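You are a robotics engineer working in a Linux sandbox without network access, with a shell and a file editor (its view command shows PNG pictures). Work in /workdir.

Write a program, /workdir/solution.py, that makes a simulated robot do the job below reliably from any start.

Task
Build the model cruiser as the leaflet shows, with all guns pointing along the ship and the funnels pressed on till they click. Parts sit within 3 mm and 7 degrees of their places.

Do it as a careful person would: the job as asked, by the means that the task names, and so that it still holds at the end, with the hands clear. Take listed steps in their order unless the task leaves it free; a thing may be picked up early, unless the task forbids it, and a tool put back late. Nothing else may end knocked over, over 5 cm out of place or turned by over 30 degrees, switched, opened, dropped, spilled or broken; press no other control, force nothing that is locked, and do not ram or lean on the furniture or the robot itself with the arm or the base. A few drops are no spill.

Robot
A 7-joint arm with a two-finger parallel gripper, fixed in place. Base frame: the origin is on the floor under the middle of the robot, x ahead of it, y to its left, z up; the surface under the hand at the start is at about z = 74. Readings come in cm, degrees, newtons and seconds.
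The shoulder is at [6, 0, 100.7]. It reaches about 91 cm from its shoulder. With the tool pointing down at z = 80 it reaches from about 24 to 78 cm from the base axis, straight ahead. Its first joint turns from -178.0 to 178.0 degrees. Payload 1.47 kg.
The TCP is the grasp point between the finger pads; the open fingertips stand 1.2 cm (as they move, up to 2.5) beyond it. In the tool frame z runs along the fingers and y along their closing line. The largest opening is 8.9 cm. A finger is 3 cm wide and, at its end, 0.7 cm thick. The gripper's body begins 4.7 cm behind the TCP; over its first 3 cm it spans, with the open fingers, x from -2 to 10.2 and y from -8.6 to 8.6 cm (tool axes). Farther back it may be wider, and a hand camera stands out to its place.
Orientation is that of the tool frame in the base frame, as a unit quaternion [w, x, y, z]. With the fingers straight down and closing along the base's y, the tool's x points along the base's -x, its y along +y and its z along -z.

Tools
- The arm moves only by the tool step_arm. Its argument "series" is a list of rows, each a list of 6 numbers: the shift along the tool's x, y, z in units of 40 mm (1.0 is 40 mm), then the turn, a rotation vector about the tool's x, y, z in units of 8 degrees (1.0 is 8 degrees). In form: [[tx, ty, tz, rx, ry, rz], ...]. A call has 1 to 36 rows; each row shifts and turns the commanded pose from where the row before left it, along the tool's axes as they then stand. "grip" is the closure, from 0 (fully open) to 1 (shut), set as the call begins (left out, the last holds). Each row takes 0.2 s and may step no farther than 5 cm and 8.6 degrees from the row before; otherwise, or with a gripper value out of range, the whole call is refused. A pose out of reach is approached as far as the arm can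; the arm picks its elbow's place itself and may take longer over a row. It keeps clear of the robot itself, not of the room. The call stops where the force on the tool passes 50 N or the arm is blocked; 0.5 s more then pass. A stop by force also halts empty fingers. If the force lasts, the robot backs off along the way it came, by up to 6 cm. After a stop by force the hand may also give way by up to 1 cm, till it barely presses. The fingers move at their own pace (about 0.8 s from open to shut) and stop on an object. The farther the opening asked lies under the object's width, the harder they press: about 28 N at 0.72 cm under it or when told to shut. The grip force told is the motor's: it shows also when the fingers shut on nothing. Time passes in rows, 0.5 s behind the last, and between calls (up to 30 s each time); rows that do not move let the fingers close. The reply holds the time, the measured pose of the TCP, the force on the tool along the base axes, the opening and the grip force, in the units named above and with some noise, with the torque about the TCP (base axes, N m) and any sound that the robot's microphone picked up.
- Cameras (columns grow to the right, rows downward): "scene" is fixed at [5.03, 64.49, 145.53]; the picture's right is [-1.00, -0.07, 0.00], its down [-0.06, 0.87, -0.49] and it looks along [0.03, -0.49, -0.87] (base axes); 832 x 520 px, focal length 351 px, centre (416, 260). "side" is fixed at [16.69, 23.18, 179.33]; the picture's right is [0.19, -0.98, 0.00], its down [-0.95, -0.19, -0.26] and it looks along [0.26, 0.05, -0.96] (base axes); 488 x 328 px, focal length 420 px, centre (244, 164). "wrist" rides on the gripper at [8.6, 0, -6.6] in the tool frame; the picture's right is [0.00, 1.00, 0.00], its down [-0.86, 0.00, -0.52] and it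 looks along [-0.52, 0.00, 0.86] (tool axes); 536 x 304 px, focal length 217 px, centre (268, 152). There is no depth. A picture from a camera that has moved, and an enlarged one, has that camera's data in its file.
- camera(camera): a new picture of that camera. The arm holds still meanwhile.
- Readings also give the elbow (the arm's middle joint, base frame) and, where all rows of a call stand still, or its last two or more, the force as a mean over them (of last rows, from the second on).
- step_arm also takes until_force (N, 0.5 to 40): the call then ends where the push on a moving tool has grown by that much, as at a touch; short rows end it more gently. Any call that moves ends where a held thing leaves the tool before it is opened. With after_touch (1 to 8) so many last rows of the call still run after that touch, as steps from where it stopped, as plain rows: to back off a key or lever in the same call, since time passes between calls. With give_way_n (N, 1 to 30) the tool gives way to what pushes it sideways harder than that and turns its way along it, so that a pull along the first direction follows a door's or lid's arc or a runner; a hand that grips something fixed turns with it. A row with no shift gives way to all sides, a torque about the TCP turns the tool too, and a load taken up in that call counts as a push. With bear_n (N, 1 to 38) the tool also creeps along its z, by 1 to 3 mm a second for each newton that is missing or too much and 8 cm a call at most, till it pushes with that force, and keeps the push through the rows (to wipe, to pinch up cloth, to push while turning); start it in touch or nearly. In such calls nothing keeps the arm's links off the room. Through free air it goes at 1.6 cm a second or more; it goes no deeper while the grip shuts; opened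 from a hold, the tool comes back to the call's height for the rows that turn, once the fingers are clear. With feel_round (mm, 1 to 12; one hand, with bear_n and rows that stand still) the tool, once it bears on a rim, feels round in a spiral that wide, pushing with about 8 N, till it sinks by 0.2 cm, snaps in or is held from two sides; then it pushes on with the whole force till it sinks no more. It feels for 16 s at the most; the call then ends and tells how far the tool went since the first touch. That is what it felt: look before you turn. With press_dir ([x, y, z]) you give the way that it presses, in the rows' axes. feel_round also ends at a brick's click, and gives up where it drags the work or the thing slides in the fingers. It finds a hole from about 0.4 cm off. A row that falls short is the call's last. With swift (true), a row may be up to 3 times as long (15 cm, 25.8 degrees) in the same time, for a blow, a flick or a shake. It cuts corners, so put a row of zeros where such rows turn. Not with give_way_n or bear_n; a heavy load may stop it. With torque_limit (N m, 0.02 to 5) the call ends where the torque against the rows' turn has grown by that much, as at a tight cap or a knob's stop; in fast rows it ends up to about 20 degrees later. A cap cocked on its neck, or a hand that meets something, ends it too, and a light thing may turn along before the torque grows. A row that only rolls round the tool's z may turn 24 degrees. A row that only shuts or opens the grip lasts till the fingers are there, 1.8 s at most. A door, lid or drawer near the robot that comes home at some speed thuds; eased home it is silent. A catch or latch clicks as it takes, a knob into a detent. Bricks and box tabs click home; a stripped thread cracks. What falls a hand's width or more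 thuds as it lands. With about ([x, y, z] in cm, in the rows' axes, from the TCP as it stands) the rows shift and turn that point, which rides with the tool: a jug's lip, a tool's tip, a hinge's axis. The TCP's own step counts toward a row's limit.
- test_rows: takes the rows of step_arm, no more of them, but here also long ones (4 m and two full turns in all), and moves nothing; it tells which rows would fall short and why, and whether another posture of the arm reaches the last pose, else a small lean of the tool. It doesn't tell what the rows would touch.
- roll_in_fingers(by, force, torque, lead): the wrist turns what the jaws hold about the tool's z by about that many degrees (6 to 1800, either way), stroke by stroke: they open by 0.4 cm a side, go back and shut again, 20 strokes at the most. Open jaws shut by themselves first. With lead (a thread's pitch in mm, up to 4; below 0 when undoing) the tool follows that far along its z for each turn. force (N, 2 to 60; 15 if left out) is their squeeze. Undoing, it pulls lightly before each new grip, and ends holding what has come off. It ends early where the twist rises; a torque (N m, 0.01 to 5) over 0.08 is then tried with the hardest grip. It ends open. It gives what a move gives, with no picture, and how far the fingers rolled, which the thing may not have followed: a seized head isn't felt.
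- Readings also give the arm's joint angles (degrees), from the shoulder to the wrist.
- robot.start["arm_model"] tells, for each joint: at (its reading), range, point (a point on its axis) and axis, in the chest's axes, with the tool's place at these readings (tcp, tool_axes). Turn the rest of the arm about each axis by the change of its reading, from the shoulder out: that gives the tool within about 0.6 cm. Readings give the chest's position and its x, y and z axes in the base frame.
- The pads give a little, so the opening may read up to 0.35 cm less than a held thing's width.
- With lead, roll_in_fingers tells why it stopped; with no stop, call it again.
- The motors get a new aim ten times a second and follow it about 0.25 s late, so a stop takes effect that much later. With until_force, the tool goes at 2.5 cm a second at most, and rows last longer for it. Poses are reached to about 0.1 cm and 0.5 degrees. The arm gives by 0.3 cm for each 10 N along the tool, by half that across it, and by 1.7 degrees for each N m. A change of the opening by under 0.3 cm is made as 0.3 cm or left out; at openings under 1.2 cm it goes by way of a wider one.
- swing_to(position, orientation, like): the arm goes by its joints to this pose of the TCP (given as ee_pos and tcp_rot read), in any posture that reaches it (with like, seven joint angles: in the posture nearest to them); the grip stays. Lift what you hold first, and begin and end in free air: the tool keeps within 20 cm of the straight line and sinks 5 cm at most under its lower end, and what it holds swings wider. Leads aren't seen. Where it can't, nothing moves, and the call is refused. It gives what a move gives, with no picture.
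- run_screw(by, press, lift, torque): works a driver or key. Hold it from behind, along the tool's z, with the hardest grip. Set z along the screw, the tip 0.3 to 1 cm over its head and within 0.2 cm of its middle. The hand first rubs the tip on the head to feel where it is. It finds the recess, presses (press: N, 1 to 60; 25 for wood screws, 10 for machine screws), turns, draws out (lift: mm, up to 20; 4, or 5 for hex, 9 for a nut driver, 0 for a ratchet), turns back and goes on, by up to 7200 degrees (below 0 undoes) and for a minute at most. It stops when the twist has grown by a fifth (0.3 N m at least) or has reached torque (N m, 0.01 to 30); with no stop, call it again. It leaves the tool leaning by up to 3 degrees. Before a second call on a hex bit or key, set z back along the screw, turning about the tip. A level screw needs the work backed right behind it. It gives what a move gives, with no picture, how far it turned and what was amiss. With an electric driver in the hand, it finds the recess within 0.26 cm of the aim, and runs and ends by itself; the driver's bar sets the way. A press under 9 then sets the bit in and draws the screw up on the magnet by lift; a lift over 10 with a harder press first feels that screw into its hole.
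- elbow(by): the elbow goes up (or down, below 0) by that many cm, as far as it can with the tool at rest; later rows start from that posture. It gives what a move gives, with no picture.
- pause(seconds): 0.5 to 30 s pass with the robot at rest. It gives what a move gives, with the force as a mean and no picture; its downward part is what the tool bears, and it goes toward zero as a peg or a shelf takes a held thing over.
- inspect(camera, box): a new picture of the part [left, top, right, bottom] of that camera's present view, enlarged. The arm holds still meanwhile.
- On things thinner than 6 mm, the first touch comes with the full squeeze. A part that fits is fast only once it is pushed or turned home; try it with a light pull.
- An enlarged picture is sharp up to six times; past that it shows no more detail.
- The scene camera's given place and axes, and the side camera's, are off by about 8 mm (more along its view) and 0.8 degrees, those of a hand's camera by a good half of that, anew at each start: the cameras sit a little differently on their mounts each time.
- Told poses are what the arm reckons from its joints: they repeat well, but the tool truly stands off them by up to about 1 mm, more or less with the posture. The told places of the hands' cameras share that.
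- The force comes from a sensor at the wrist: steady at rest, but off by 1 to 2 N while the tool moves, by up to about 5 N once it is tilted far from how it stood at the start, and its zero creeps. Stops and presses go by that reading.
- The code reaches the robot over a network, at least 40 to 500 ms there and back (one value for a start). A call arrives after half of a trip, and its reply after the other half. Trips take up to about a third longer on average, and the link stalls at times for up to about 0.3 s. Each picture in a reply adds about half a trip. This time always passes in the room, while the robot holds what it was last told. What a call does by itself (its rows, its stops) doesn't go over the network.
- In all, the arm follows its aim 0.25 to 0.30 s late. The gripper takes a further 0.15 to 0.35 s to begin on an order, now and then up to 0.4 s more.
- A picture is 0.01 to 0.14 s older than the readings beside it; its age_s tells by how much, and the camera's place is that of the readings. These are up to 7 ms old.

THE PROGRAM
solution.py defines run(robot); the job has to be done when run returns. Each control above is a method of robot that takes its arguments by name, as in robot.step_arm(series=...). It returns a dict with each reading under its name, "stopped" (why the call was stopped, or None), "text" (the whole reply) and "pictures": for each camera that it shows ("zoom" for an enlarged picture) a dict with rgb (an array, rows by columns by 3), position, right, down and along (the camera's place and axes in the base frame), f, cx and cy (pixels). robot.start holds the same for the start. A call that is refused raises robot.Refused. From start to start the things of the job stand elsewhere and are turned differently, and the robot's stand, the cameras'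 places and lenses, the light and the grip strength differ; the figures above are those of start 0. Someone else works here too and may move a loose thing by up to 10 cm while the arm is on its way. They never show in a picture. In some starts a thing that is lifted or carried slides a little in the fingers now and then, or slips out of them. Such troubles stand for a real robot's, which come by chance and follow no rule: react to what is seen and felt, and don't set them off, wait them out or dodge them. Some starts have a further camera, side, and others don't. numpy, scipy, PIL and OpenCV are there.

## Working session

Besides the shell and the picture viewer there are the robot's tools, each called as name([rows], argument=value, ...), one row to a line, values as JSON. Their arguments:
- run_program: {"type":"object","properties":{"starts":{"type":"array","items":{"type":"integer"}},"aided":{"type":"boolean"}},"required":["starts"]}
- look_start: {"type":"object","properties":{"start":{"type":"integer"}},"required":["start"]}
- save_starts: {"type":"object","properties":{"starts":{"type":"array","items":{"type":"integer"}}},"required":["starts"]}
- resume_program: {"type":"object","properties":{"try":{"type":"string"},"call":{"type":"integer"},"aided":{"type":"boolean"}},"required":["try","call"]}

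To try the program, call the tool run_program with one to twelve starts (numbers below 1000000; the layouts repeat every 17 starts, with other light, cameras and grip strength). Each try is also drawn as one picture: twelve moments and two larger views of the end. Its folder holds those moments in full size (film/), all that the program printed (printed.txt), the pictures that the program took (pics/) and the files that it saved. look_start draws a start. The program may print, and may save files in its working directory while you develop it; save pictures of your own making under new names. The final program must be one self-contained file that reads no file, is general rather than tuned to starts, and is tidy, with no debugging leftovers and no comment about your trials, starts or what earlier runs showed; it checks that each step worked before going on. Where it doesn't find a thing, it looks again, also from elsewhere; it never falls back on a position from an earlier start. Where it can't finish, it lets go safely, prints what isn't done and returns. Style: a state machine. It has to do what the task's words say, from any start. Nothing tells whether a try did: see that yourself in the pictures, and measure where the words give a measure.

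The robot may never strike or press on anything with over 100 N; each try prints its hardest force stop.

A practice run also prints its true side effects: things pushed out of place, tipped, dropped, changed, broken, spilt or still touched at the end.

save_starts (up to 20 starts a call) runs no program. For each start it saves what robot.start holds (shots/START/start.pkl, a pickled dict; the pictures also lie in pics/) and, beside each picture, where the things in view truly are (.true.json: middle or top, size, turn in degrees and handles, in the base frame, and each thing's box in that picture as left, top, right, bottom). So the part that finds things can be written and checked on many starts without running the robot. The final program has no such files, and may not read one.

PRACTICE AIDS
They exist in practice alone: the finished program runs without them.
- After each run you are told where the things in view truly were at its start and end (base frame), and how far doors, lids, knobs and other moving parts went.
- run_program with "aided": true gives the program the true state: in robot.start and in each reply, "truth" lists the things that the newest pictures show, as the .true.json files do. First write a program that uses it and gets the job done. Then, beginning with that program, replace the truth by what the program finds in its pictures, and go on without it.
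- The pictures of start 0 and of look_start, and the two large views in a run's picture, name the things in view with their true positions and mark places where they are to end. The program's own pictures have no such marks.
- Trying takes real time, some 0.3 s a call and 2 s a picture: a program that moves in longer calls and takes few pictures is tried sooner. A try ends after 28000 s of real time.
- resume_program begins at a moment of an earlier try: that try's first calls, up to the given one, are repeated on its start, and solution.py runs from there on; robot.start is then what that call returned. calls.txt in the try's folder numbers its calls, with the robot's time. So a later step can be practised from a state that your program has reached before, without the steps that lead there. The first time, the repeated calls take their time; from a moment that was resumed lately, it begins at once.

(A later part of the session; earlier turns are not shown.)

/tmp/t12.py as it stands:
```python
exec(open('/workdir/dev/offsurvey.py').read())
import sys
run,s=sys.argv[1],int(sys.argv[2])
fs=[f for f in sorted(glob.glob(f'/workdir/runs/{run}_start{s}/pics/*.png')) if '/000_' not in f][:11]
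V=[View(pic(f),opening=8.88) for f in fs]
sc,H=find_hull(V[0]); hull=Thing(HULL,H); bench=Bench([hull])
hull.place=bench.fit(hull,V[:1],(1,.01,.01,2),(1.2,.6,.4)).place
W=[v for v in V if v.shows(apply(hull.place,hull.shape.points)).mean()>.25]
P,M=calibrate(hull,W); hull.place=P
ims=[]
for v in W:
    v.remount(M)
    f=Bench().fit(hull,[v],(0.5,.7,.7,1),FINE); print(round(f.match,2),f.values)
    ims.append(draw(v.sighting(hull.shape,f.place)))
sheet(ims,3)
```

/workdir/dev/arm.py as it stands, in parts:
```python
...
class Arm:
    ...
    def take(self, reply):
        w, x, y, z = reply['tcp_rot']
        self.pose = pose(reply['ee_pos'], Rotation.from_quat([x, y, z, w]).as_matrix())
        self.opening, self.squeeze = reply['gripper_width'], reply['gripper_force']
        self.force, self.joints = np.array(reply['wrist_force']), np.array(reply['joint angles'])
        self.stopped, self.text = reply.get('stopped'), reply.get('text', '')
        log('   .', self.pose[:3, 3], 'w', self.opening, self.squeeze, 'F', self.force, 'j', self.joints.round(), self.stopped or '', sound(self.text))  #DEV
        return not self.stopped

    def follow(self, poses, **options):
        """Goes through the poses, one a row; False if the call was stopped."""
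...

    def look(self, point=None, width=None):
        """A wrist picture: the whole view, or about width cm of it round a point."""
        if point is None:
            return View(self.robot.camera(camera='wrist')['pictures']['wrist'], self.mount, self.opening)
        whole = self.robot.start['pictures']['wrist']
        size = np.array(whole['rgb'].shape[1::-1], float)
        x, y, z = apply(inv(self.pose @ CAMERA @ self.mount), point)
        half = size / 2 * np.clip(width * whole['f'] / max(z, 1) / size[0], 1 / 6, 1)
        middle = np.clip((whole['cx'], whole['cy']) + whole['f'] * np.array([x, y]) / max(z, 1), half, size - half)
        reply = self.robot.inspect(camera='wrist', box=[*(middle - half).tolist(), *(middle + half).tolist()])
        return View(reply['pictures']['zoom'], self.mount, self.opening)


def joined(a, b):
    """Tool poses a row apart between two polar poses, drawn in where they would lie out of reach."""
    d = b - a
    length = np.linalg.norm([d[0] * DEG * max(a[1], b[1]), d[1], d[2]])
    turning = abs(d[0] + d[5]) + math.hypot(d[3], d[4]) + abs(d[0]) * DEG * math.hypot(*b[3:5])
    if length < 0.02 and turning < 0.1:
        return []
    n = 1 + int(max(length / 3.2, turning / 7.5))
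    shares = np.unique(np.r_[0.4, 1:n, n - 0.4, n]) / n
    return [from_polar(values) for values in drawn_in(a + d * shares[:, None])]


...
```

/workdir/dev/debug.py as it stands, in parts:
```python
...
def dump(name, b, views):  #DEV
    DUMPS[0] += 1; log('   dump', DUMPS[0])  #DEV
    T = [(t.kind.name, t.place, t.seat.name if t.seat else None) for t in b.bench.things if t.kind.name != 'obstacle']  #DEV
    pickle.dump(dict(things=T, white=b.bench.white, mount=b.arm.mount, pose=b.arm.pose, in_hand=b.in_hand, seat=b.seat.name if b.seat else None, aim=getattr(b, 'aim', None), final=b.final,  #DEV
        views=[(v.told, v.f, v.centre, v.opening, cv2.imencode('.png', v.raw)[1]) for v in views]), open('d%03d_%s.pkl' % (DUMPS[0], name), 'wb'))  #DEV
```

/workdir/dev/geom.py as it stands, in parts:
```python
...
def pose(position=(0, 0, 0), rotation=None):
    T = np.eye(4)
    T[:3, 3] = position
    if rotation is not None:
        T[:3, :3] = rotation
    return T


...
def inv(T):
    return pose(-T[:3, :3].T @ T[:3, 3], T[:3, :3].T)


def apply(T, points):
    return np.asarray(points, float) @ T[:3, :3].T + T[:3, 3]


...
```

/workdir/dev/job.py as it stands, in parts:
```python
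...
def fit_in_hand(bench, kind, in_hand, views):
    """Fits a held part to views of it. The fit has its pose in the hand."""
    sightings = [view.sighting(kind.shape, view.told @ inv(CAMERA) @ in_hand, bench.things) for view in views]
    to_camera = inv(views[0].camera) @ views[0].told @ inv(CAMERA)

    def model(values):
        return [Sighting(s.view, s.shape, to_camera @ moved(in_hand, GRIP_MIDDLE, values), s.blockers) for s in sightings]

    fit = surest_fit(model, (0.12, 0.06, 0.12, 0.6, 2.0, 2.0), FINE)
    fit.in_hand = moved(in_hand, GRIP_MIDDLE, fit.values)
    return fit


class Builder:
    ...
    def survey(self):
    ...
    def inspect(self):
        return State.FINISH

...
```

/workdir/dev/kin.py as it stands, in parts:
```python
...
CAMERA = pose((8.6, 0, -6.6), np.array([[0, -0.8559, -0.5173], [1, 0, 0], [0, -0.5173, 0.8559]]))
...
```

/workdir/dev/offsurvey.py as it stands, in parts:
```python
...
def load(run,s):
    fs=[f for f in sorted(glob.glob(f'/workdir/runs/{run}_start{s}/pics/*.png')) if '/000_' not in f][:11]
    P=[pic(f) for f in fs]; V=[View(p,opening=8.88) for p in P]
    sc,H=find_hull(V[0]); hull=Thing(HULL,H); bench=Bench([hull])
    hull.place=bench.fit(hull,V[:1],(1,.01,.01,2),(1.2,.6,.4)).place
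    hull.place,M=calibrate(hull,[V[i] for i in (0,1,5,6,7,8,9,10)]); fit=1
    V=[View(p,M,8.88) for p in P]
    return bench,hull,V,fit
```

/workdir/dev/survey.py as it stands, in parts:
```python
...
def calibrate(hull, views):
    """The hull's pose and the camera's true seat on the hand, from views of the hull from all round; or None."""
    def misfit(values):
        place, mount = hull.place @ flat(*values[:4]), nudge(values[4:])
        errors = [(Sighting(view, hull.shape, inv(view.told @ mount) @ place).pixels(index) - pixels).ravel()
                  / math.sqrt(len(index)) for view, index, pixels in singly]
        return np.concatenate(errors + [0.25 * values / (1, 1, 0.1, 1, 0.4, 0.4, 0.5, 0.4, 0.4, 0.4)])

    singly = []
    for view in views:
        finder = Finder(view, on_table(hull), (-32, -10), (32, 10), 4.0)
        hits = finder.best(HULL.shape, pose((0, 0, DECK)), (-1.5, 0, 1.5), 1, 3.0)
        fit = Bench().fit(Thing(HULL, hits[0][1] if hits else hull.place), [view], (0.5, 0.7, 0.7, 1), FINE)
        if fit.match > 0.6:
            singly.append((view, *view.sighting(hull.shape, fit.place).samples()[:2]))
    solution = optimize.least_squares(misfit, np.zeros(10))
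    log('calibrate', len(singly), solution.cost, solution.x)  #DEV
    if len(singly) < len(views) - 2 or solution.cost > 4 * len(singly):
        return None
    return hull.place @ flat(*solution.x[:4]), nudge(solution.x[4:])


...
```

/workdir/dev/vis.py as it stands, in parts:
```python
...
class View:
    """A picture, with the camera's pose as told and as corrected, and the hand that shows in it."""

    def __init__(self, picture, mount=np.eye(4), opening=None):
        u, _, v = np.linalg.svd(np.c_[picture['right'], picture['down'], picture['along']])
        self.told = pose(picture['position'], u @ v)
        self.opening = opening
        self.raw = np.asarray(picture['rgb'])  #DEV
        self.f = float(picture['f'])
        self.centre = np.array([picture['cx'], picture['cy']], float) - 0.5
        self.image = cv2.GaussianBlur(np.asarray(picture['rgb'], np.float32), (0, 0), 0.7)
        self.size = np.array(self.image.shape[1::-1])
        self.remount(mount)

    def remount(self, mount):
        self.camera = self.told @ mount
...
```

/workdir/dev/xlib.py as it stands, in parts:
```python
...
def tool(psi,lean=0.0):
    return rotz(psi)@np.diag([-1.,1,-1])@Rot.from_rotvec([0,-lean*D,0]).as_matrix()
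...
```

View /workdir/v/m.png

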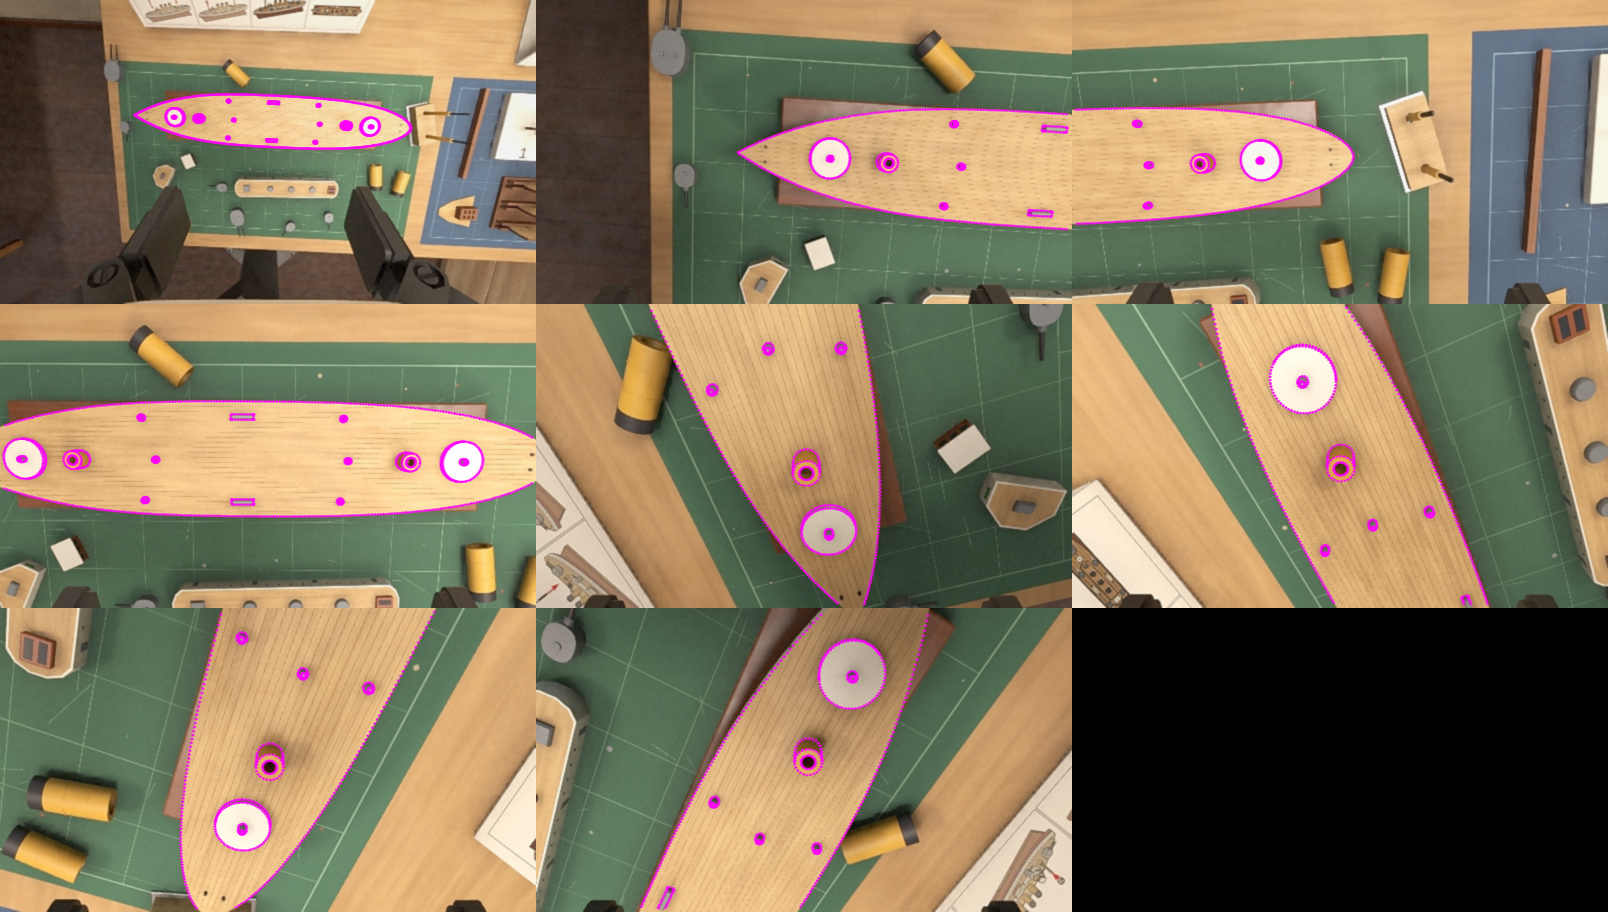

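```bash
cd /workdir && python3 - <<'E'
def sub(f, a, b):
    s=open(f).read(); assert s.count(a)==1,(f,a,s.count(a)); open(f,'w').write(s.replace(a,b))
sub('dev/vis.py','''    """A picture, with the camera's pose as told and as corrected, and the hand that shows in it."""

    def __init__(self, picture, mount=np.eye(4), opening=None):
        u, _, v = np.linalg.svd(np.c_[picture['right'], picture['down'], picture['along']])
        self.told = pose(picture['position'], u @ v)
        self.opening = opening
''','''    """A picture with its camera's pose as told and as corrected; for the hand's camera also the hand's state."""

    def __init__(self, picture, tool=None, opening=None, mount=np.eye(4)):
        u, _, v = np.linalg.svd(np.c_[picture['right'], picture['down'], picture['along']])
        self.told = pose(picture['position'], u @ v) if tool is None else tool @ CAMERA
        self.tool, self.opening = tool, opening
''')
s=open('dev/arm.py').read()
a=s.index('    def look(self'); b=s.index('def joined')
s=s[:a]+'''    def settle(self):
        """Lets the arm come to rest, so that its readings hold for the pictures that follow."""
        if not self.at_rest:
            self.take(self.robot.pause(seconds=0.5))
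            self.at_rest = True

    def look(self, point=None, width=None):
        """A wrist picture: the whole view, or about width cm of it round a point."""
        self.settle()
        if point is None:
            picture = self.robot.camera(camera='wrist')['pictures']['wrist']
        else:
            whole = self.robot.start['pictures']['wrist']
            size = np.array(whole['rgb'].shape[1::-1], float)
            x, y, z = apply(inv(self.pose @ CAMERA @ self.mount), point)
            half = size / 2 * np.clip(width * whole['f'] / max(z, 1) / size[0], 1 / 6, 1)
            middle = np.clip((whole['cx'], whole['cy']) + whole['f'] * np.array([x, y]) / max(z, 1), half, size - half)
            box = [*(middle - half).tolist(), *(middle + half).tolist()]
            picture = self.robot.inspect(camera='wrist', box=box)['pictures']['zoom']
        return View(picture, self.pose, self.opening, self.mount)


'''+s[b:]
open('dev/arm.py','w').write(s)
sub('dev/arm.py',"""        self.stopped, self.text = reply.get('stopped'), reply.get('text', '')
""","""        self.stopped, self.text, self.at_rest = reply.get('stopped'), reply.get('text', ''), False
""")
sub('dev/job.py',"view.told @ inv(CAMERA) @ in_hand","view.tool @ in_hand")
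sub('dev/job.py',"inv(views[0].camera) @ views[0].told @ inv(CAMERA)","inv(views[0].camera) @ views[0].tool")
sub('dev/survey.py','''    def misfit(values):''','''    def misfit(values, scatter):''')
sub('dev/survey.py','''[0.25 * values /''','''[scatter * values /''')
sub('dev/survey.py','''    solution = optimize.least_squares(misfit, np.zeros(10))
''','''    solution = optimize.least_squares(misfit, np.zeros(10), args=[0.25])
    solution = optimize.least_squares(misfit, solution.x, args=[math.sqrt(2 * solution.cost / max(len(singly), 1))])
''')
sub('dev/survey.py','solution.cost > 4 * len(singly)','solution.cost > 5 * len(singly)')
sub('dev/offsurvey.py',"V=[View(p,M,8.88) for p in P]","V=[View(p,None,8.88,M) for p in P]")
sub('dev/debug.py',"(v.told, v.f,","(v.tool, v.f,")
E
python3 /tmp/t12.py 018 22 | head -1; python3 /tmp/t12.py 018 13 | head -1; dev/b
```

```text
calibrate 8 9.210723274738479 [-0.244 -0.043 -0.086  0.03   0.158  0.319 -0.68   0.292 -0.403 -0.075]
calibrate 8 0.42711952484148785 [-0.694  0.32  -0.018 -0.153 -0.373 -0.319  0.39   0.221 -0.424  0.146]
1761 ../solution.py
```

run_program(starts=[0,26])

```text
start 0: the program ran to its end; ended at 974 s after 571 calls; force stops 0; side effects: none; picture: runs/019_start0/film.png
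truly, at the start (base frame, cm): cruiser hull middle [47.2, 46.6, 78.3], turned -45.0 degrees; small turret middle [23.2, 65.5, 74.7], turned -143.0 degrees; small turret middle [32.9, 24.4, 74.7], turned -87.0 degrees; small turret middle [73.5, 36.1, 74.7], turned -130.0 degrees; small turret middle [50.6, 5.7, 74.7], turned -49.0 degrees; twin turret middle [29.1, 52.1, 74.8], turned 128.0 degrees; lifeboat middle [15.1, 45.4, 74.7], turned 131.0 degrees; twin turret middle [63.3, 18.4, 74.8], turned 140.0 degrees; lifeboat middle [57.6, 6.8, 74.7], turned 34.0 degrees; deckhouse middle [37.4, 35.0, 75.4], turned -31.0 degrees; bridge middle [19.7, 61.0, 75.0], turned -136.0 degrees; wheelhouse middle [24.3, 35.0, 74.9], turned 135.0 degrees; mast middle [50.8, 20.2, 80.5], turned -44.0 degrees; lookout tub middle [66.3, 12.1, 74.6], turned 41.0 degrees; mast middle [54.2, 23.7, 80.5], turned -44.0 degrees; lookout tub middle [40.7, 64.9, 74.6], turned -130.0 degrees
truly, at the end (base frame, cm): cruiser hull middle [46.9, 45.9, 78.3], turned -45.0 degrees; small turret middle [38.2, 49.9, 81.7], turned -45.0 degrees; small turret middle [51.1, 37.2, 81.7], turned 136.0 degrees; small turret middle [55.7, 41.9, 81.7], turned 136.0 degrees; small turret middle [42.8, 54.6, 81.7], turned -45.0 degrees; twin turret middle [60.7, 32.4, 82.2], turned 135.0 degrees; lifeboat middle [49.3, 48.3, 81.7], turned 135.0 degrees; twin turret middle [33.2, 59.4, 82.2], turned -44.0 degrees; lifeboat middle [44.6, 43.5, 81.7], turned 135.0 degrees; deckhouse middle [47.0, 45.9, 82.4], turned -45.0 degrees; bridge middle [40.8, 52.0, 84.2], turned -45.0 degrees; wheelhouse middle [40.9, 52.0, 85.7], turned 134.0 degrees; mast middle [37.6, 55.1, 87.1], turned -134.0 degrees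; lookout tub middle [37.6, 55.1, 89.8], turned 90.0 degrees; mast middle [56.3, 36.7, 87.1], turned -135.0 degrees; lookout tub middle [56.3, 36.8, 89.8], turned 166.0 degrees
The cruiser is built.

start 26: the program ran to its end; ended at 631 s after 363 calls; force stops 0; side effects: none; picture: runs/019_start26/film.png
truly, at the start (base frame, cm): cruiser hull middle [44.2, 48.8, 78.3], turned -45.0 degrees; small turret middle [37.6, 67.4, 74.7], turned -44.0 degrees; small turret middle [14.4, 56.0, 74.7], turned 27.0 degrees; small turret middle [29.5, 32.5, 74.7], turned 133.0 degrees; small turret middle [28.8, 39.6, 74.7], turned -48.0 degrees; twin turret middle [6.8, 50.5, 74.8], turned 4.0 degrees; lifeboat middle [20.5, 51.7, 74.7], turned 98.0 degrees; twin turret middle [52.1, 11.5, 74.8], turned -140.0 degrees; lifeboat middle [68.2, 41.2, 74.7], turned -12.0 degrees; deckhouse middle [36.9, 41.8, 75.4], turned -47.0 degrees; bridge middle [14.9, 47.6, 75.0], turned -145.0 degrees; wheelhouse middle [41.8, 21.3, 74.9], turned 5.0 degrees; mast middle [58.1, 17.4, 80.5], turned -67.0 degrees; lookout tub middle [36.1, 23.3, 74.6], turned 92.0 degrees; mast middle [62.5, 19.3, 80.5], turned -67.0 degrees; lookout tub middle [23.8, 68.8, 74.6], turned 108.0 degrees
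truly, at the end (base frame, cm): cruiser hull middle [44.2, 48.8, 78.3], turned -45.0 degrees; small turret middle [52.9, 44.7, 81.7], turned 134.0 degrees; small turret middle [35.5, 52.9, 81.7], turned -45.0 degrees; small turret middle [48.3, 40.1, 81.7], turned 135.0 degrees; small turret middle [40.2, 57.6, 81.7], turned -45.0 degrees; twin turret middle [30.6, 62.4, 82.2], turned -45.0 degrees; lifeboat middle [41.6, 46.7, 82.1], turned 136.0 degrees; twin turret middle [57.9, 35.2, 82.2], turned 135.0 degrees; lifeboat middle [46.6, 51.2, 81.7], turned 135.0 degrees; deckhouse middle [36.9, 41.8, 75.4], turned -47.0 degrees; bridge middle [14.9, 47.6, 75.0], turned -145.0 degrees; wheelhouse middle [41.8, 21.3, 74.9], turned 5.0 degrees; mast middle [35.0, 58.1, 87.1], turned 75.0 degrees; lookout tub middle [35.0, 58.1, 89.8], turned 0.0 degrees; mast middle [53.2, 39.7, 87.1], turned 27.0 degrees; lookout tub middle [52.9, 39.7, 89.8], turned 107.0 degrees
Not done: deckhouse, bridge, wheelhouse, fore funnel, middle funnel, aft funnel
```

```bash
cd /workdir && W=150 dev/lg 019_start0 'PLAN|DOWN|FELT|CHECK|PRESS|DROPPED|NO|LEFT|GRIP'
```

```text
=== /workdir/runs/019_start0
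PLAN small turret cost 0.2 w 1.9/3.6 lean 0 0 str 59.4 53.1 tw 39 -78 tilt 0.0 pad [0.  0.  2.8] at [23.26 65.56 74.81] True
GRIP 1.89 1.9 [ 0.04  0.02 -0.12]
LEFT [-0.03  0.02  0.  ]
DOWN 0.021 [-0.2 -1.6  3.9] False 
CHECK fore small turret, port 0.807 0.841 [-0.01  0.03  0.04  0.03  0.03  0.14] [0.05 0.15]
PLAN small turret cost 0.5 w 1.9/3.6 lean 0 0 str 38.0 59.5 tw -125 -79 tilt 0.0 pad [0.  0.  2.8] at [50.65  5.7  74.8 ] True
GRIP 1.89 1.9 [-0.02  0.11  0.05]
LEFT [-0.01 -0.03 -0.01]
DOWN 0.019 [-0.2 -1.   3.6] False 
CHECK fore small turret, starboard 0.8 0.83 [-0.03  0.02  0.05  0.3   0.16  0.2 ] [0.06 0.4 ]
PLAN small turret cost 1.0 w 1.9/3.6 lean 7 8 str 30.2 52.3 tw -41 79 tilt 0.0 pad [0.5 0.  3. ] at [32.84 24.41 74.8 ] True
GRIP 1.11 1.9 [-0.02 -0.01 -0.07]
PLAN small turret cost 1.0 w 1.9/3.6 lean 7 8 str 30.2 52.3 tw -41 79 tilt 0.0 pad [0.5 0.  3. ] at [32.92 24.36 74.83] True
PLAN small turret cost 0.8 w 1.9/3.6 lean 0 0 str 34.9 52.0 tw 123 -94 tilt 0.0 pad [0.4 0.  2.8] at [42.11 23.04 74.81] True
GRIP 1.89 1.9 [-0.09  0.03  0.08]
LEFT [-0.02  0.    0.01]
DOWN 0.075 [0.1 0.4 0.7] True 
CHECK aft small turret, port 0.819 0.848 [-0.01  0.    0.07  0.38  0.49  0.36] [0.08 0.72]
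PLAN small turret cost 1.6 w 1.9/3.6 lean 15 15 str 62.6 58.4 tw -29 99 tilt 0.0 pad [-1.   0.   2.9] at [73.55 36.09 74.8 ] True
GRIP 1.89 1.9 [ 0.01 -0.08 -0.06]
DROPPED
PLAN small turret cost 1.6 w 1.9/3.6 lean 15 15 str 62.3 58.4 tw -31 99 tilt 0.0 pad [-1.   0.   2.9] at [73.29 35.8  74.8 ] True
GRIP 1.89 1.9 [ 0.03 -0.    0.01]
LEFT [-0.02 -0.02 -0.04]
DOWN 0.035 [-0.1 -0.2  0.8] True 
CHECK aft small turret, starboard 0.841 0.868 [-0.01 -0.01  0.06  0.23 -0.18 -0.02] [0.06 0.29]
PLAN lifeboat cost 0.4 w 1.6/3.3 lean 0 0 str 44.5 51.9 tw -27 -86 tilt 0.0 pad [0.  0.  2.8] at [57.65  6.88 74.75] True
GRIP 1.57 1.6 [ 0.09  0.01 -0.02]
LEFT [-0.02 -0.02 -0.  ]
DOWN 0.227 [ 0.1 -0.1  0.6] True 
LEFT [0.04 0.01 0.03]
DOWN 0.313 [ 0.2 -0.2  0.5] True 
FELT -0.09 [7.3 2.4 7.9] 
CHECK port lifeboat 0.164 0.406 [ 0.43 -0.04  0.22  1.15  1.07  6.28] [0.48 6.48]
PLAN lifeboat cost 0.6 w 1.6/3.3 lean 0 0 str 38.8 58.6 tw 128 94 tilt 0.0 pad [0.  0.  2.8] at [15.04 45.48 74.76] True
GRIP 1.57 1.6 [ 0.08  0.04 -0.04]
LEFT [-0.01  0.03  0.02]
DOWN 0.24 [0.2 0.3 0.5] True 
LEFT [0.01 0.   0.01]
DOWN 0.234 [0.3 0.2 0.4] True 
FELT -0.295 [ 7.1 -9.1  9. ] 
CHECK starboard lifeboat 0.698 0.969 [-0.07 -0.26 -0.06  1.03  0.01  0.33] [0.28 1.06]
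PLAN twin turret cost 0.1 w 3.0/4.7 lean 0 0 str 51.7 57.9 tw 59 -71 tilt 0.0 pad [0.  0.  2.8] at [63.3  18.47 74.92] True
GRIP 3.0 3.0 [-0.05  0.01  0.03]
LEFT [ 0.05 -0.01 -0.11]
DOWN 0.053 [-0.2 -0.2  0.2] True 
CHECK fore twin turret 0.798 0.827 [ 0.01  0.02  0.05 -0.08 -0.3   0.22] [0.06 0.38]
PLAN twin turret cost 5.7 w 7.1/8.8 lean 8 7 str 46.5 53.2 tw 34 -17 tilt 0.0 pad [-0.2 -1.6  2.6] at [29.09 52.16 74.94] True
GRIP 7.07 7.09 [ 0.04  0.03 -0.01]
LEFT [-0.05  0.03 -0.03]
DOWN 0.022 [ 0.  -0.2  0.5] True 
CHECK aft twin turret 0.81 0.87 [ 0.02  0.04  0.07  0.34  0.21 -0.17] [0.09 0.44]
PLAN deckhouse cost 1.2 w 3.9/5.6 lean 0 0 str 40.5 54.4 tw 74 88 tilt 0.0 pad [-4.7  0.   2.8] at [37.41 35.01 75.45] True
GRIP 3.89 3.88 [ 0.02 -0.07  0.09]
LEFT [-0.01  0.04  0.03]
DOWN -0.017 [-0.7 -0.9  2.9] False 
CHECK deckhouse 0.756 0.847 [ 0.    0.02 -0.06  0.3  -0.07 -0.11] [0.06 0.33]
PLAN bridge cost 0.1 w 3.5/5.2 lean 0 0 str 55.0 55.9 tw 123 11 tilt 0.0 pad [-0.   0.2  2.8] at [19.7  61.09 75.1 ] True
GRIP 3.48 3.5 [ 0.01  0.03 -0.  ]
LEFT [ 0.    0.04 -0.02]
DOWN 0.044 [-0.2  0.   0.6] True 
CHECK bridge 0.858 0.915 [ 0.02 -0.    0.02 -0.01 -0.27 -0.05] [0.03 0.28]
PLAN wheelhouse cost 0.6 w 2.1/3.8 lean 8 8 str 35.3 59.6 tw 14 10 tilt 0.0 pad [ 0.3 -0.   3. ] at [24.3  35.09 74.87] True
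GRIP 2.13 2.14 [-0.06 -0.    0.07]
LEFT [ 0.05 -0.01  0.01]
DOWN -0.004 [-0.9 -1.   3.1] False 
CHECK wheelhouse 0.787 0.918 [-0.01  0.02 -0.01  0.01 -0.18 -0.92] [0.03 0.94]
PLAN funnel cost 6.0 w 2.4/4.1 lean 37 53 str 50.2 56.8 tw -36 -124 tilt 0.0 pad [-2.1  0.   4.1] at [23.61 45.69 75.29] True
GRIP 2.43 2.4 [ 0.06 -0.06  0.08]
LEFT [0.05 0.01 0.01]
DOWN 0.145 [-1.  -0.3  1.1] True 
PRESS 0.137 [-2.  -0.9  2.7] 
PRESS 0.129 [-1.4 -1.1  4.3] 
PRESS 0.121 [-2.8 -2.1  5.9] 
PRESS 0.134 [-3.  -1.1  7. ] 
PRESS 0.122 [-3.8 -3.   8.9] 
PRESS 0.124 [-3.7 -2.2 10.3] 
PRESS 0.114 [-4.1 -2.6 11.4] 
PRESS 0.118 [-4.4 -3.1 13.2] 
PRESS 0.119 [-4.9 -3.7 14.6] 
PRESS 0.112 [-5.1 -4.4 16.2] 
PRESS 0.113 [-5.7 -4.9 17.7] 
PRESS 0.031 [-5.7 -5.3 17.1] heard: snap
CHECK fore funnel 0.691 0.825 [-0.04 -0.    0.05  0.24 -0.1   0.38] [0.07 0.25]
PLAN funnel cost 6.1 w 2.4/4.1 lean 30 60 str 60.3 58.6 tw -5 -128 tilt 0.0 pad [-2.4  0.   3.6] at [19.21 51.72 75.31] True
GRIP 2.43 2.4 [ 0.04 -0.01  0.09]
LEFT [0.08 0.08 0.  ]
DOWN 0.154 [ 0.1 -0.3  1.4] True 
PRESS 0.157 [-0.9 -2.4  3.1] 
PRESS 0.15 [-1.1 -1.6  4.4] 
PRESS 0.15 [-1.3 -1.9  5.7] 
PRESS 0.144 [-1.7 -2.4  7.4] 
PRESS 0.144 [-2.1 -2.9  9. ] 
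PRESS 0.145 [-2.3 -3.1  9.1] 
PRESS 0.138 [-2.4 -3.6 10.5] 
PRESS 0.14 [-3.1 -4.2 12.2] 
PRESS 0.134 [-3.3 -4.6 13.7] 
PRESS 0.134 [-3.7 -5.  15.3] 
PRESS 0.128 [-4.1 -5.3 16.7] 
PRESS 0.042 [-5.4 -6.6 17. ] heard: snap
CHECK middle funnel 0.668 0.841 [-0.02 -0.01  0.06  0.17 -0.18 -0.32] [0.07 0.24]
PLAN funnel cost 6.6 w 2.4/4.1 lean 38 53 str 29.3 59.4 tw -38 -125 tilt 0.0 pad [-2.1  0.   4.1] at [40.55 18.15 75.2 ] True
GRIP 2.43 2.4 [0.06 0.05 0.07]
LEFT [-0.07 -0.07  0.02]
DOWN 0.177 [-0.1  0.4  1.4] True 
PRESS 0.162 [-0.1  0.   2.7] 
PRESS 0.168 [-0.5 -0.3  4.5] 
PRESS 0.16 [-0.4  0.5  5.7] 
PRESS 0.159 [-0.7  0.2  7.5] 
PRESS 0.152 [-1.1 -0.1  8.7] 
PRESS 0.146 [-1.6 -0.6 10.3] 
PRESS 0.146 [-2.  -1.  11.8] 
PRESS 0.137 [-2.5 -1.4 13.5] 
PRESS 0.137 [-3.  -1.9 15. ] 
PRESS 0.132 [-3.5 -2.4 16.5] 
PRESS 0.052 [-3.8 -3.  16.4] heard: snap
PRESS 0.042 [-4.  -2.9 17.9] 
CHECK aft funnel 0.699 0.851 [ 0.   -0.02  0.06 -0.01 -0.02  0.24] [0.07 0.02]
PLAN mast cost 0.1 w 0.7/2.4 lean 0 0 str 42.2 57.6 tw -66 60 tilt 0.0 pad [ 0.  -0.   8.7] at [50.8  20.24 80.46] True
GRIP 0.68 0.69 [0.05 0.   0.03]
LEFT [ 0.05 -0.05 -0.01]
DOWN -0.054 [-0.5  0.3  0.7] True 
CHECK fore mast 0.723 0.792 [-0.03 -0.04 -0.    0.16  0.61  0.34] [0.05 0.63]
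PLAN mast cost 0.1 w 0.7/2.4 lean 1 0 str 46.4 56.4 tw -65 36 tilt 0.0 pad [ 0.  -0.   8.7] at [54.15 23.63 80.48] True
GRIP 0.68 0.69 [-0.01 -0.05  0.01]
LEFT [0.07 0.06 0.02]
DOWN -0.059 [-1.7 -1.   3.2] False 
CHECK aft mast 0.648 0.794 [-0.03  0.04  0.    0.38  0.32 -0.02] [0.05 0.5 ]
PLAN lookout tub cost 0.1 w 2.1/3.8 lean 0 0 str 53.9 58.2 tw -78 -76 tilt 0.0 pad [ 0.  -0.   2.9] at [66.33 12.09 74.64] True
GRIP 2.19 2.15 [-0.01  0.   -0.  ]
LEFT [-0.07 -0.02 -0.01]
DOWN -0.03 [ 0.2 -0.3  3.6] False 
CHECK fore lookout tub 0.659 0.795 [-0.05  0.04  0.07  0.02  0.05 -0.82] [0.1  0.06]
PLAN lookout tub cost 0.9 w 2.1/3.8 lean 8 7 str 62.8 54.2 tw 3 40 tilt 0.0 pad [-0.3 -0.   3. ] at [40.71 64.98 74.69] True
GRIP 2.13 2.15 [-0.02  0.01 -0.02]
LEFT [-0.06  0.01 -0.02]
DOWN 0.031 [ 0.1 -0.1  4.1] False 
CHECK aft lookout tub 0.84 0.932 [0.02 0.05 0.14 0.03 0.25 0.64] [0.15 0.26]
```

View /workdir/runs/019_start0/film.png

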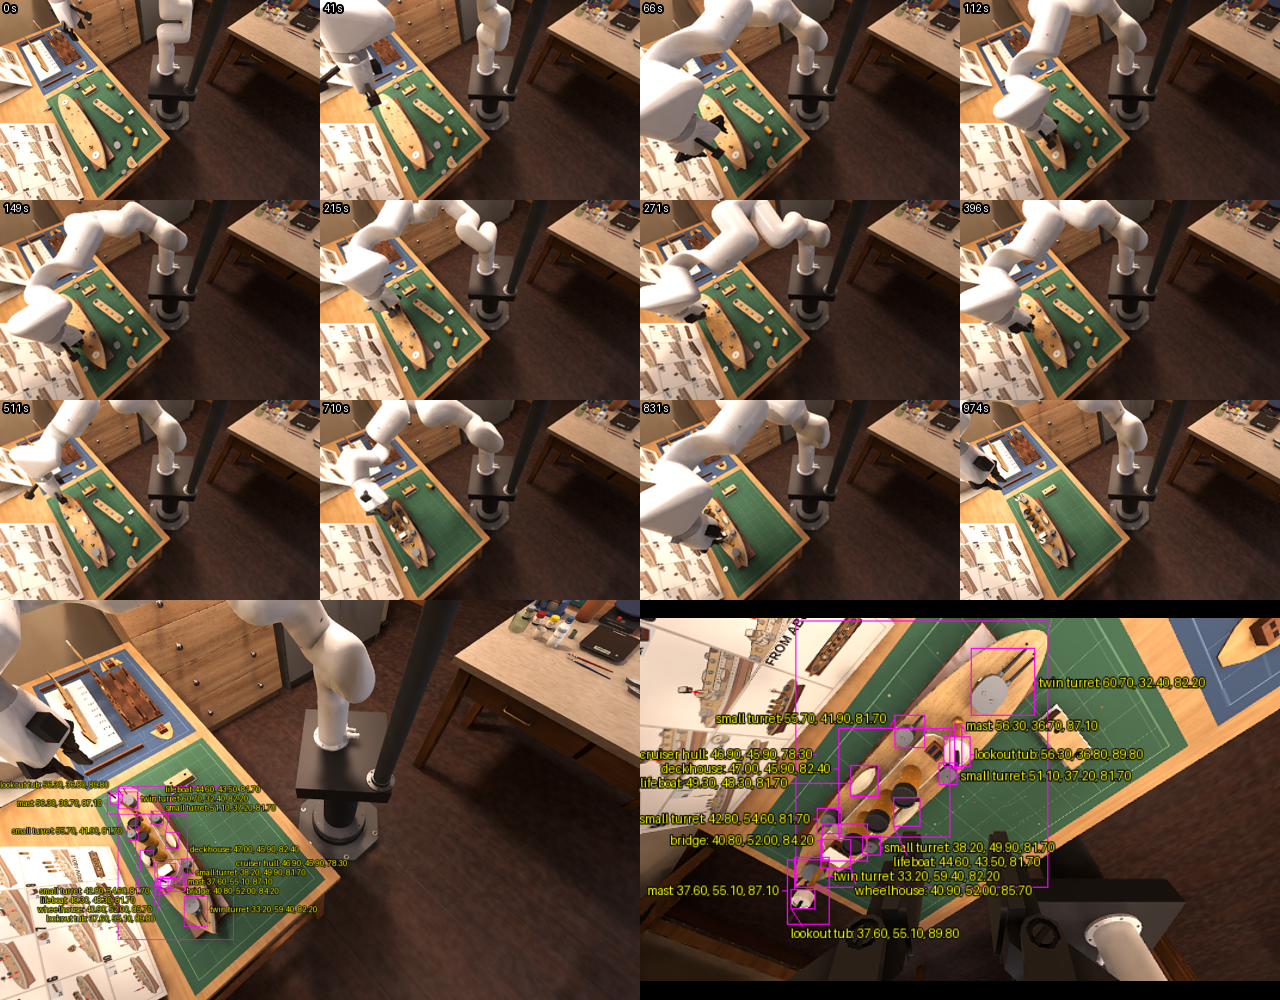

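```bash
cd /workdir
W=150 dev/lg 019_start26 'PLAN|DOWN|FELT|CHECK|PRESS|DROPPED|NO|GRIP|SEEN' | sed -n '14,80p'; grep -n -A26 "PLAN lifeboat" runs/019_start0/log.txt | grep -E "HELD|SHIP|BASE|ERROR|kept|SEEN|dump" | cut -c1-170
```

```text
GRIP 1.88 1.9 [-0.05 -0.    0.09]
DOWN 0.037 [-0.4  0.1  0.9] True 
CHECK aft small turret, port 0.825 0.839 [ 0.03 -0.04  0.05  0.41 -0.19  0.47] [0.07 0.65]
PLAN small turret cost 8.0 w 4.3/6.0 lean 7 8 str 63.3 61.9 tw -158 -1 tilt 0.0 pad [-0.3 -1.   3. ] at [37.5  67.5  74.77] True
SEEN 0.376 0.839 [ 0.07 -0.02  0.07  0.04 -0.06  0.84]
GRIP 4.29 4.3 [-0.09  0.01 -0.14]
DOWN 0.055 [1.2 0.6 1.3] True 
CHECK aft small turret, starboard 0.865 0.89 [-0.03  0.02  0.06  0.49 -0.39 -0.94] [0.07 1.13]
PLAN lifeboat cost 0.3 w 1.6/3.3 lean 0 0 str 46.2 51.7 tw -24 -83 tilt 0.0 pad [0.  0.  2.8] at [20.5  51.77 74.7 ] True
SEEN 0.599 0.879 [-0.01  0.   -0.04 -0.07 -0.05 -0.36]
GRIP 1.57 1.6 [-0.02 -0.02 -0.02]
DOWN 0.22 [ 0.2 -0.2  0.9] True 
DOWN 0.16 [0.2 0.  0.6] True 
CHECK port lifeboat 0.627 0.937 [-0.2   0.21  0.17 -4.27 -4.62  0.32] [0.34 6.3 ]
PLAN lifeboat cost 2.0 w 1.6/3.3 lean 15 15 str 63.2 58.0 tw 54 -96 tilt 0.0 pad [-1.4  0.   2.9] at [68.13 41.29 74.79] True
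SEEN 0.749 0.923 [ 0.06 -0.01 -0.1  -0.   -0.02 -0.15]
GRIP 1.57 1.6 [-0.01 -0.07 -0.06]
DOWN -0.161 [-0.3 -0.5  3.4] False 
CHECK starboard lifeboat 0.449 0.969 [ 0.02  0.01 -0.07 -0.05  0.31 -0.21] [0.08 0.38]
PLAN twin turret cost 0.2 w 3.0/4.7 lean 0 0 str 43.1 59.5 tw -97 -68 tilt 0.0 pad [0.  0.  2.8] at [ 6.72 50.56 74.92] True
SEEN 0.803 0.811 [-0.04 -0.    0.01  0.09 -0.08  0.2 ]
GRIP 2.99 3.0 [0.04 0.03 0.01]
DOWN 0.537 [-0.5 -0.8  0.8] True 
DOWN 0.016 [0.2 0.  1.3] True 
CHECK fore twin turret 0.827 0.835 [-0.02 -0.    0.08  0.08 -0.34  0.3 ] [0.08 0.46]
PLAN twin turret cost 0.4 w 3.0/4.7 lean 0 0 str 38.5 55.4 tw -26 81 tilt 0.0 pad [0.  0.  2.8] at [52.11 11.61 74.92] True
SEEN 0.822 0.859 [-0.02  0.02  0.   -0.04  0.04  0.27]
GRIP 2.99 3.0 [ 0.04 -0.04  0.02]
DOWN 0.022 [ 0.2 -0.3  1. ] True 
CHECK aft twin turret 0.826 0.839 [ 0.02  0.02  0.02  0.84  0.01 -0.08] [0.05 0.84]
PLAN mast cost 0.1 w 0.7/2.4 lean 1 0 str 47.6 58.9 tw 25 -117 tilt 0.0 pad [ 0.  -0.   8.7] at [56.88 20.7  80.57] True
SEEN 0.714 0.897 [ 0.03 -0.03 -0.   -0.06  1.21  0.  ]
GRIP 0.67 0.69 [ 0.04 -0.14  0.05]
DOWN 0.105 [-0.6 -0.3  1.1] True 
CHECK fore mast 0.786 0.914 [ 0.04 -0.02  0.    0.13 -0.08 -0.05] [0.05 0.15]
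PLAN mast cost 0.2 w 0.7/2.4 lean 2 0 str 53.4 56.0 tw 23 -95 tilt 0.0 pad [ 0.  -0.   8.7] at [61.97 20.47 80.59] True
SEEN 0.675 0.894 [-0.26 -0.16  0.01  0.83 -0.21 -0.  ]
GRIP 0.67 0.69 [ 0.03 -0.02  0.1 ]
DOWN 0.062 [-0.1 -0.2  1.1] True 
CHECK aft mast 0.718 0.887 [-0.19  0.01 -0.14 -0.58 -2.69  0.38] [0.24 2.75]
PLAN lookout tub cost 0.7 w 2.1/3.8 lean 8 7 str 33.7 58.6 tw -6 103 tilt 0.0 pad [ 0.5 -0.   3. ] at [36.17 23.33 74.63] True
SEEN 0.841 0.918 [-0.02  0.04  0.06 -0.07  0.08  1.41]
GRIP 2.2 2.15 [ 0.1  -0.03 -0.07]
DOWN 0.045 [-0.3 -0.7  4.1] False 
CHECK fore lookout tub 0.686 0.849 [ 0.03 -0.01  0.11  0.14  0.17  0.05] [0.11 0.22]
PLAN lookout tub cost 0.8 w 2.1/3.8 lean 8 7 str 62.0 57.0 tw -65 -101 tilt 0.0 pad [-0.5 -0.   3. ] at [23.62 68.88 74.62] True
SEEN 0.824 0.941 [ 0.05  0.04  0.1  -0.03 -0.04  2.11]
GRIP 2.12 2.15 [ 0.08  0.03 -0.03]
DOWN -0.048 [-0.3 -0.7  3.3] False 
CHECK aft lookout tub 0.408 0.442 [-0.22 -0.23  0.09 -1.05 -1.52  1.03] [0.33 1.87]
361-  22.2 SEEN 0.693 0.923 [ 0.02 -0.14 -0.06 -0.04 -0.02  0.07]
362-  22.2    kept 20
373-  22.4    dump 13
374-  22.5 HELD 0.766 [-0.11  0.04  0.1   0.07 -1.11 -0.06] [0.03 0.   0.04 0.31 0.45 0.17]
375-  22.8 SHIP 0.904 [ 0.01  0.02 -0.03 -0.03  0.07  0.  ] [0.01 0.01 0.01 0.1  0.09 0.04]
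376-  22.9 BASE 0.951 [ 0.    0.   -0.    0.01  0.04  0.01] [0.01 0.01 0.02 0.12 0.11 0.05]
377-  23.0    kept 21
378-  23.0 ERROR 0.249 [-0.22 -0.11  1.11 -0.34  1.04 -0.23]
436-  25.2 SEEN 0.723 0.905 [ 0.04 -0.04 -0.04  0.16  0.01  0.23]
437-  25.2    kept 26
448-  25.3    dump 19
449-  25.4 HELD 0.827 [-0.07  0.03  0.15  0.35 -1.27 -0.09] [0.03 0.   0.04 0.31 0.46 0.16]
450-  25.8 SHIP 0.38 [-0.35 -0.13 -0.19  0.04 -0.05  0.89] [0.01 0.01 0.02 0.11 0.11 0.06]
```

```bash
cd /workdir && sed -n '361,450p' runs/019_start0/log.txt | grep -vE "STATE" | cut -c8-140 | grep -E "HELD|ERROR|kept|dump|DOWN|FELT|LEFT" ; dev/ks 019_start0 3 20-25
```

```text
   kept 20
   dump 13
HELD 0.766 [-0.11  0.04  0.1   0.07 -1.11 -0.06] [0.03 0.   0.04 0.31 0.45 0.17]
   kept 21
ERROR 0.249 [-0.22 -0.11  1.11 -0.34  1.04 -0.23]
   dump 14
HELD 0.727 [-0.   -0.    0.01  0.02 -0.21  0.02] [0.03 0.01 0.04 0.33 0.47 0.17]
   kept 22
ERROR 0.024 [-0.    0.02 -0.   -0.21  0.3   0.1 ]
LEFT [-0.02 -0.02 -0.  ]
DOWN 0.227 [ 0.1 -0.1  0.6] True 
   dump 15
   dump 16
HELD 0.803 [ 0.49  0.    0.03  0.04  0.48 -0.07] [0.03 0.   0.04 0.31 0.47 0.17]
   kept 23
ERROR 0.508 [ 0.51 -0.02  0.03 -0.08 -0.16  0.15]
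   dump 17
HELD 0.795 [ 0.04 -0.   -0.05 -0.02  0.41  0.09] [0.03 0.01 0.04 0.31 0.47 0.17]
   kept 24
ERROR 0.088 [ 0.08  0.03  0.03 -0.12 -0.54  0.04]
LEFT [0.04 0.01 0.03]
DOWN 0.313 [ 0.2 -0.2  0.5] True 
FELT -0.09 [7.3 2.4 7.9] 
   dump 18
   kept 25
   kept 26
   dump 19
HELD 0.827 [-0.07  0.03  0.15  0.35 -1.27 -0.09] [0.03 0.   0.04 0.31 0.46 0.16]
```

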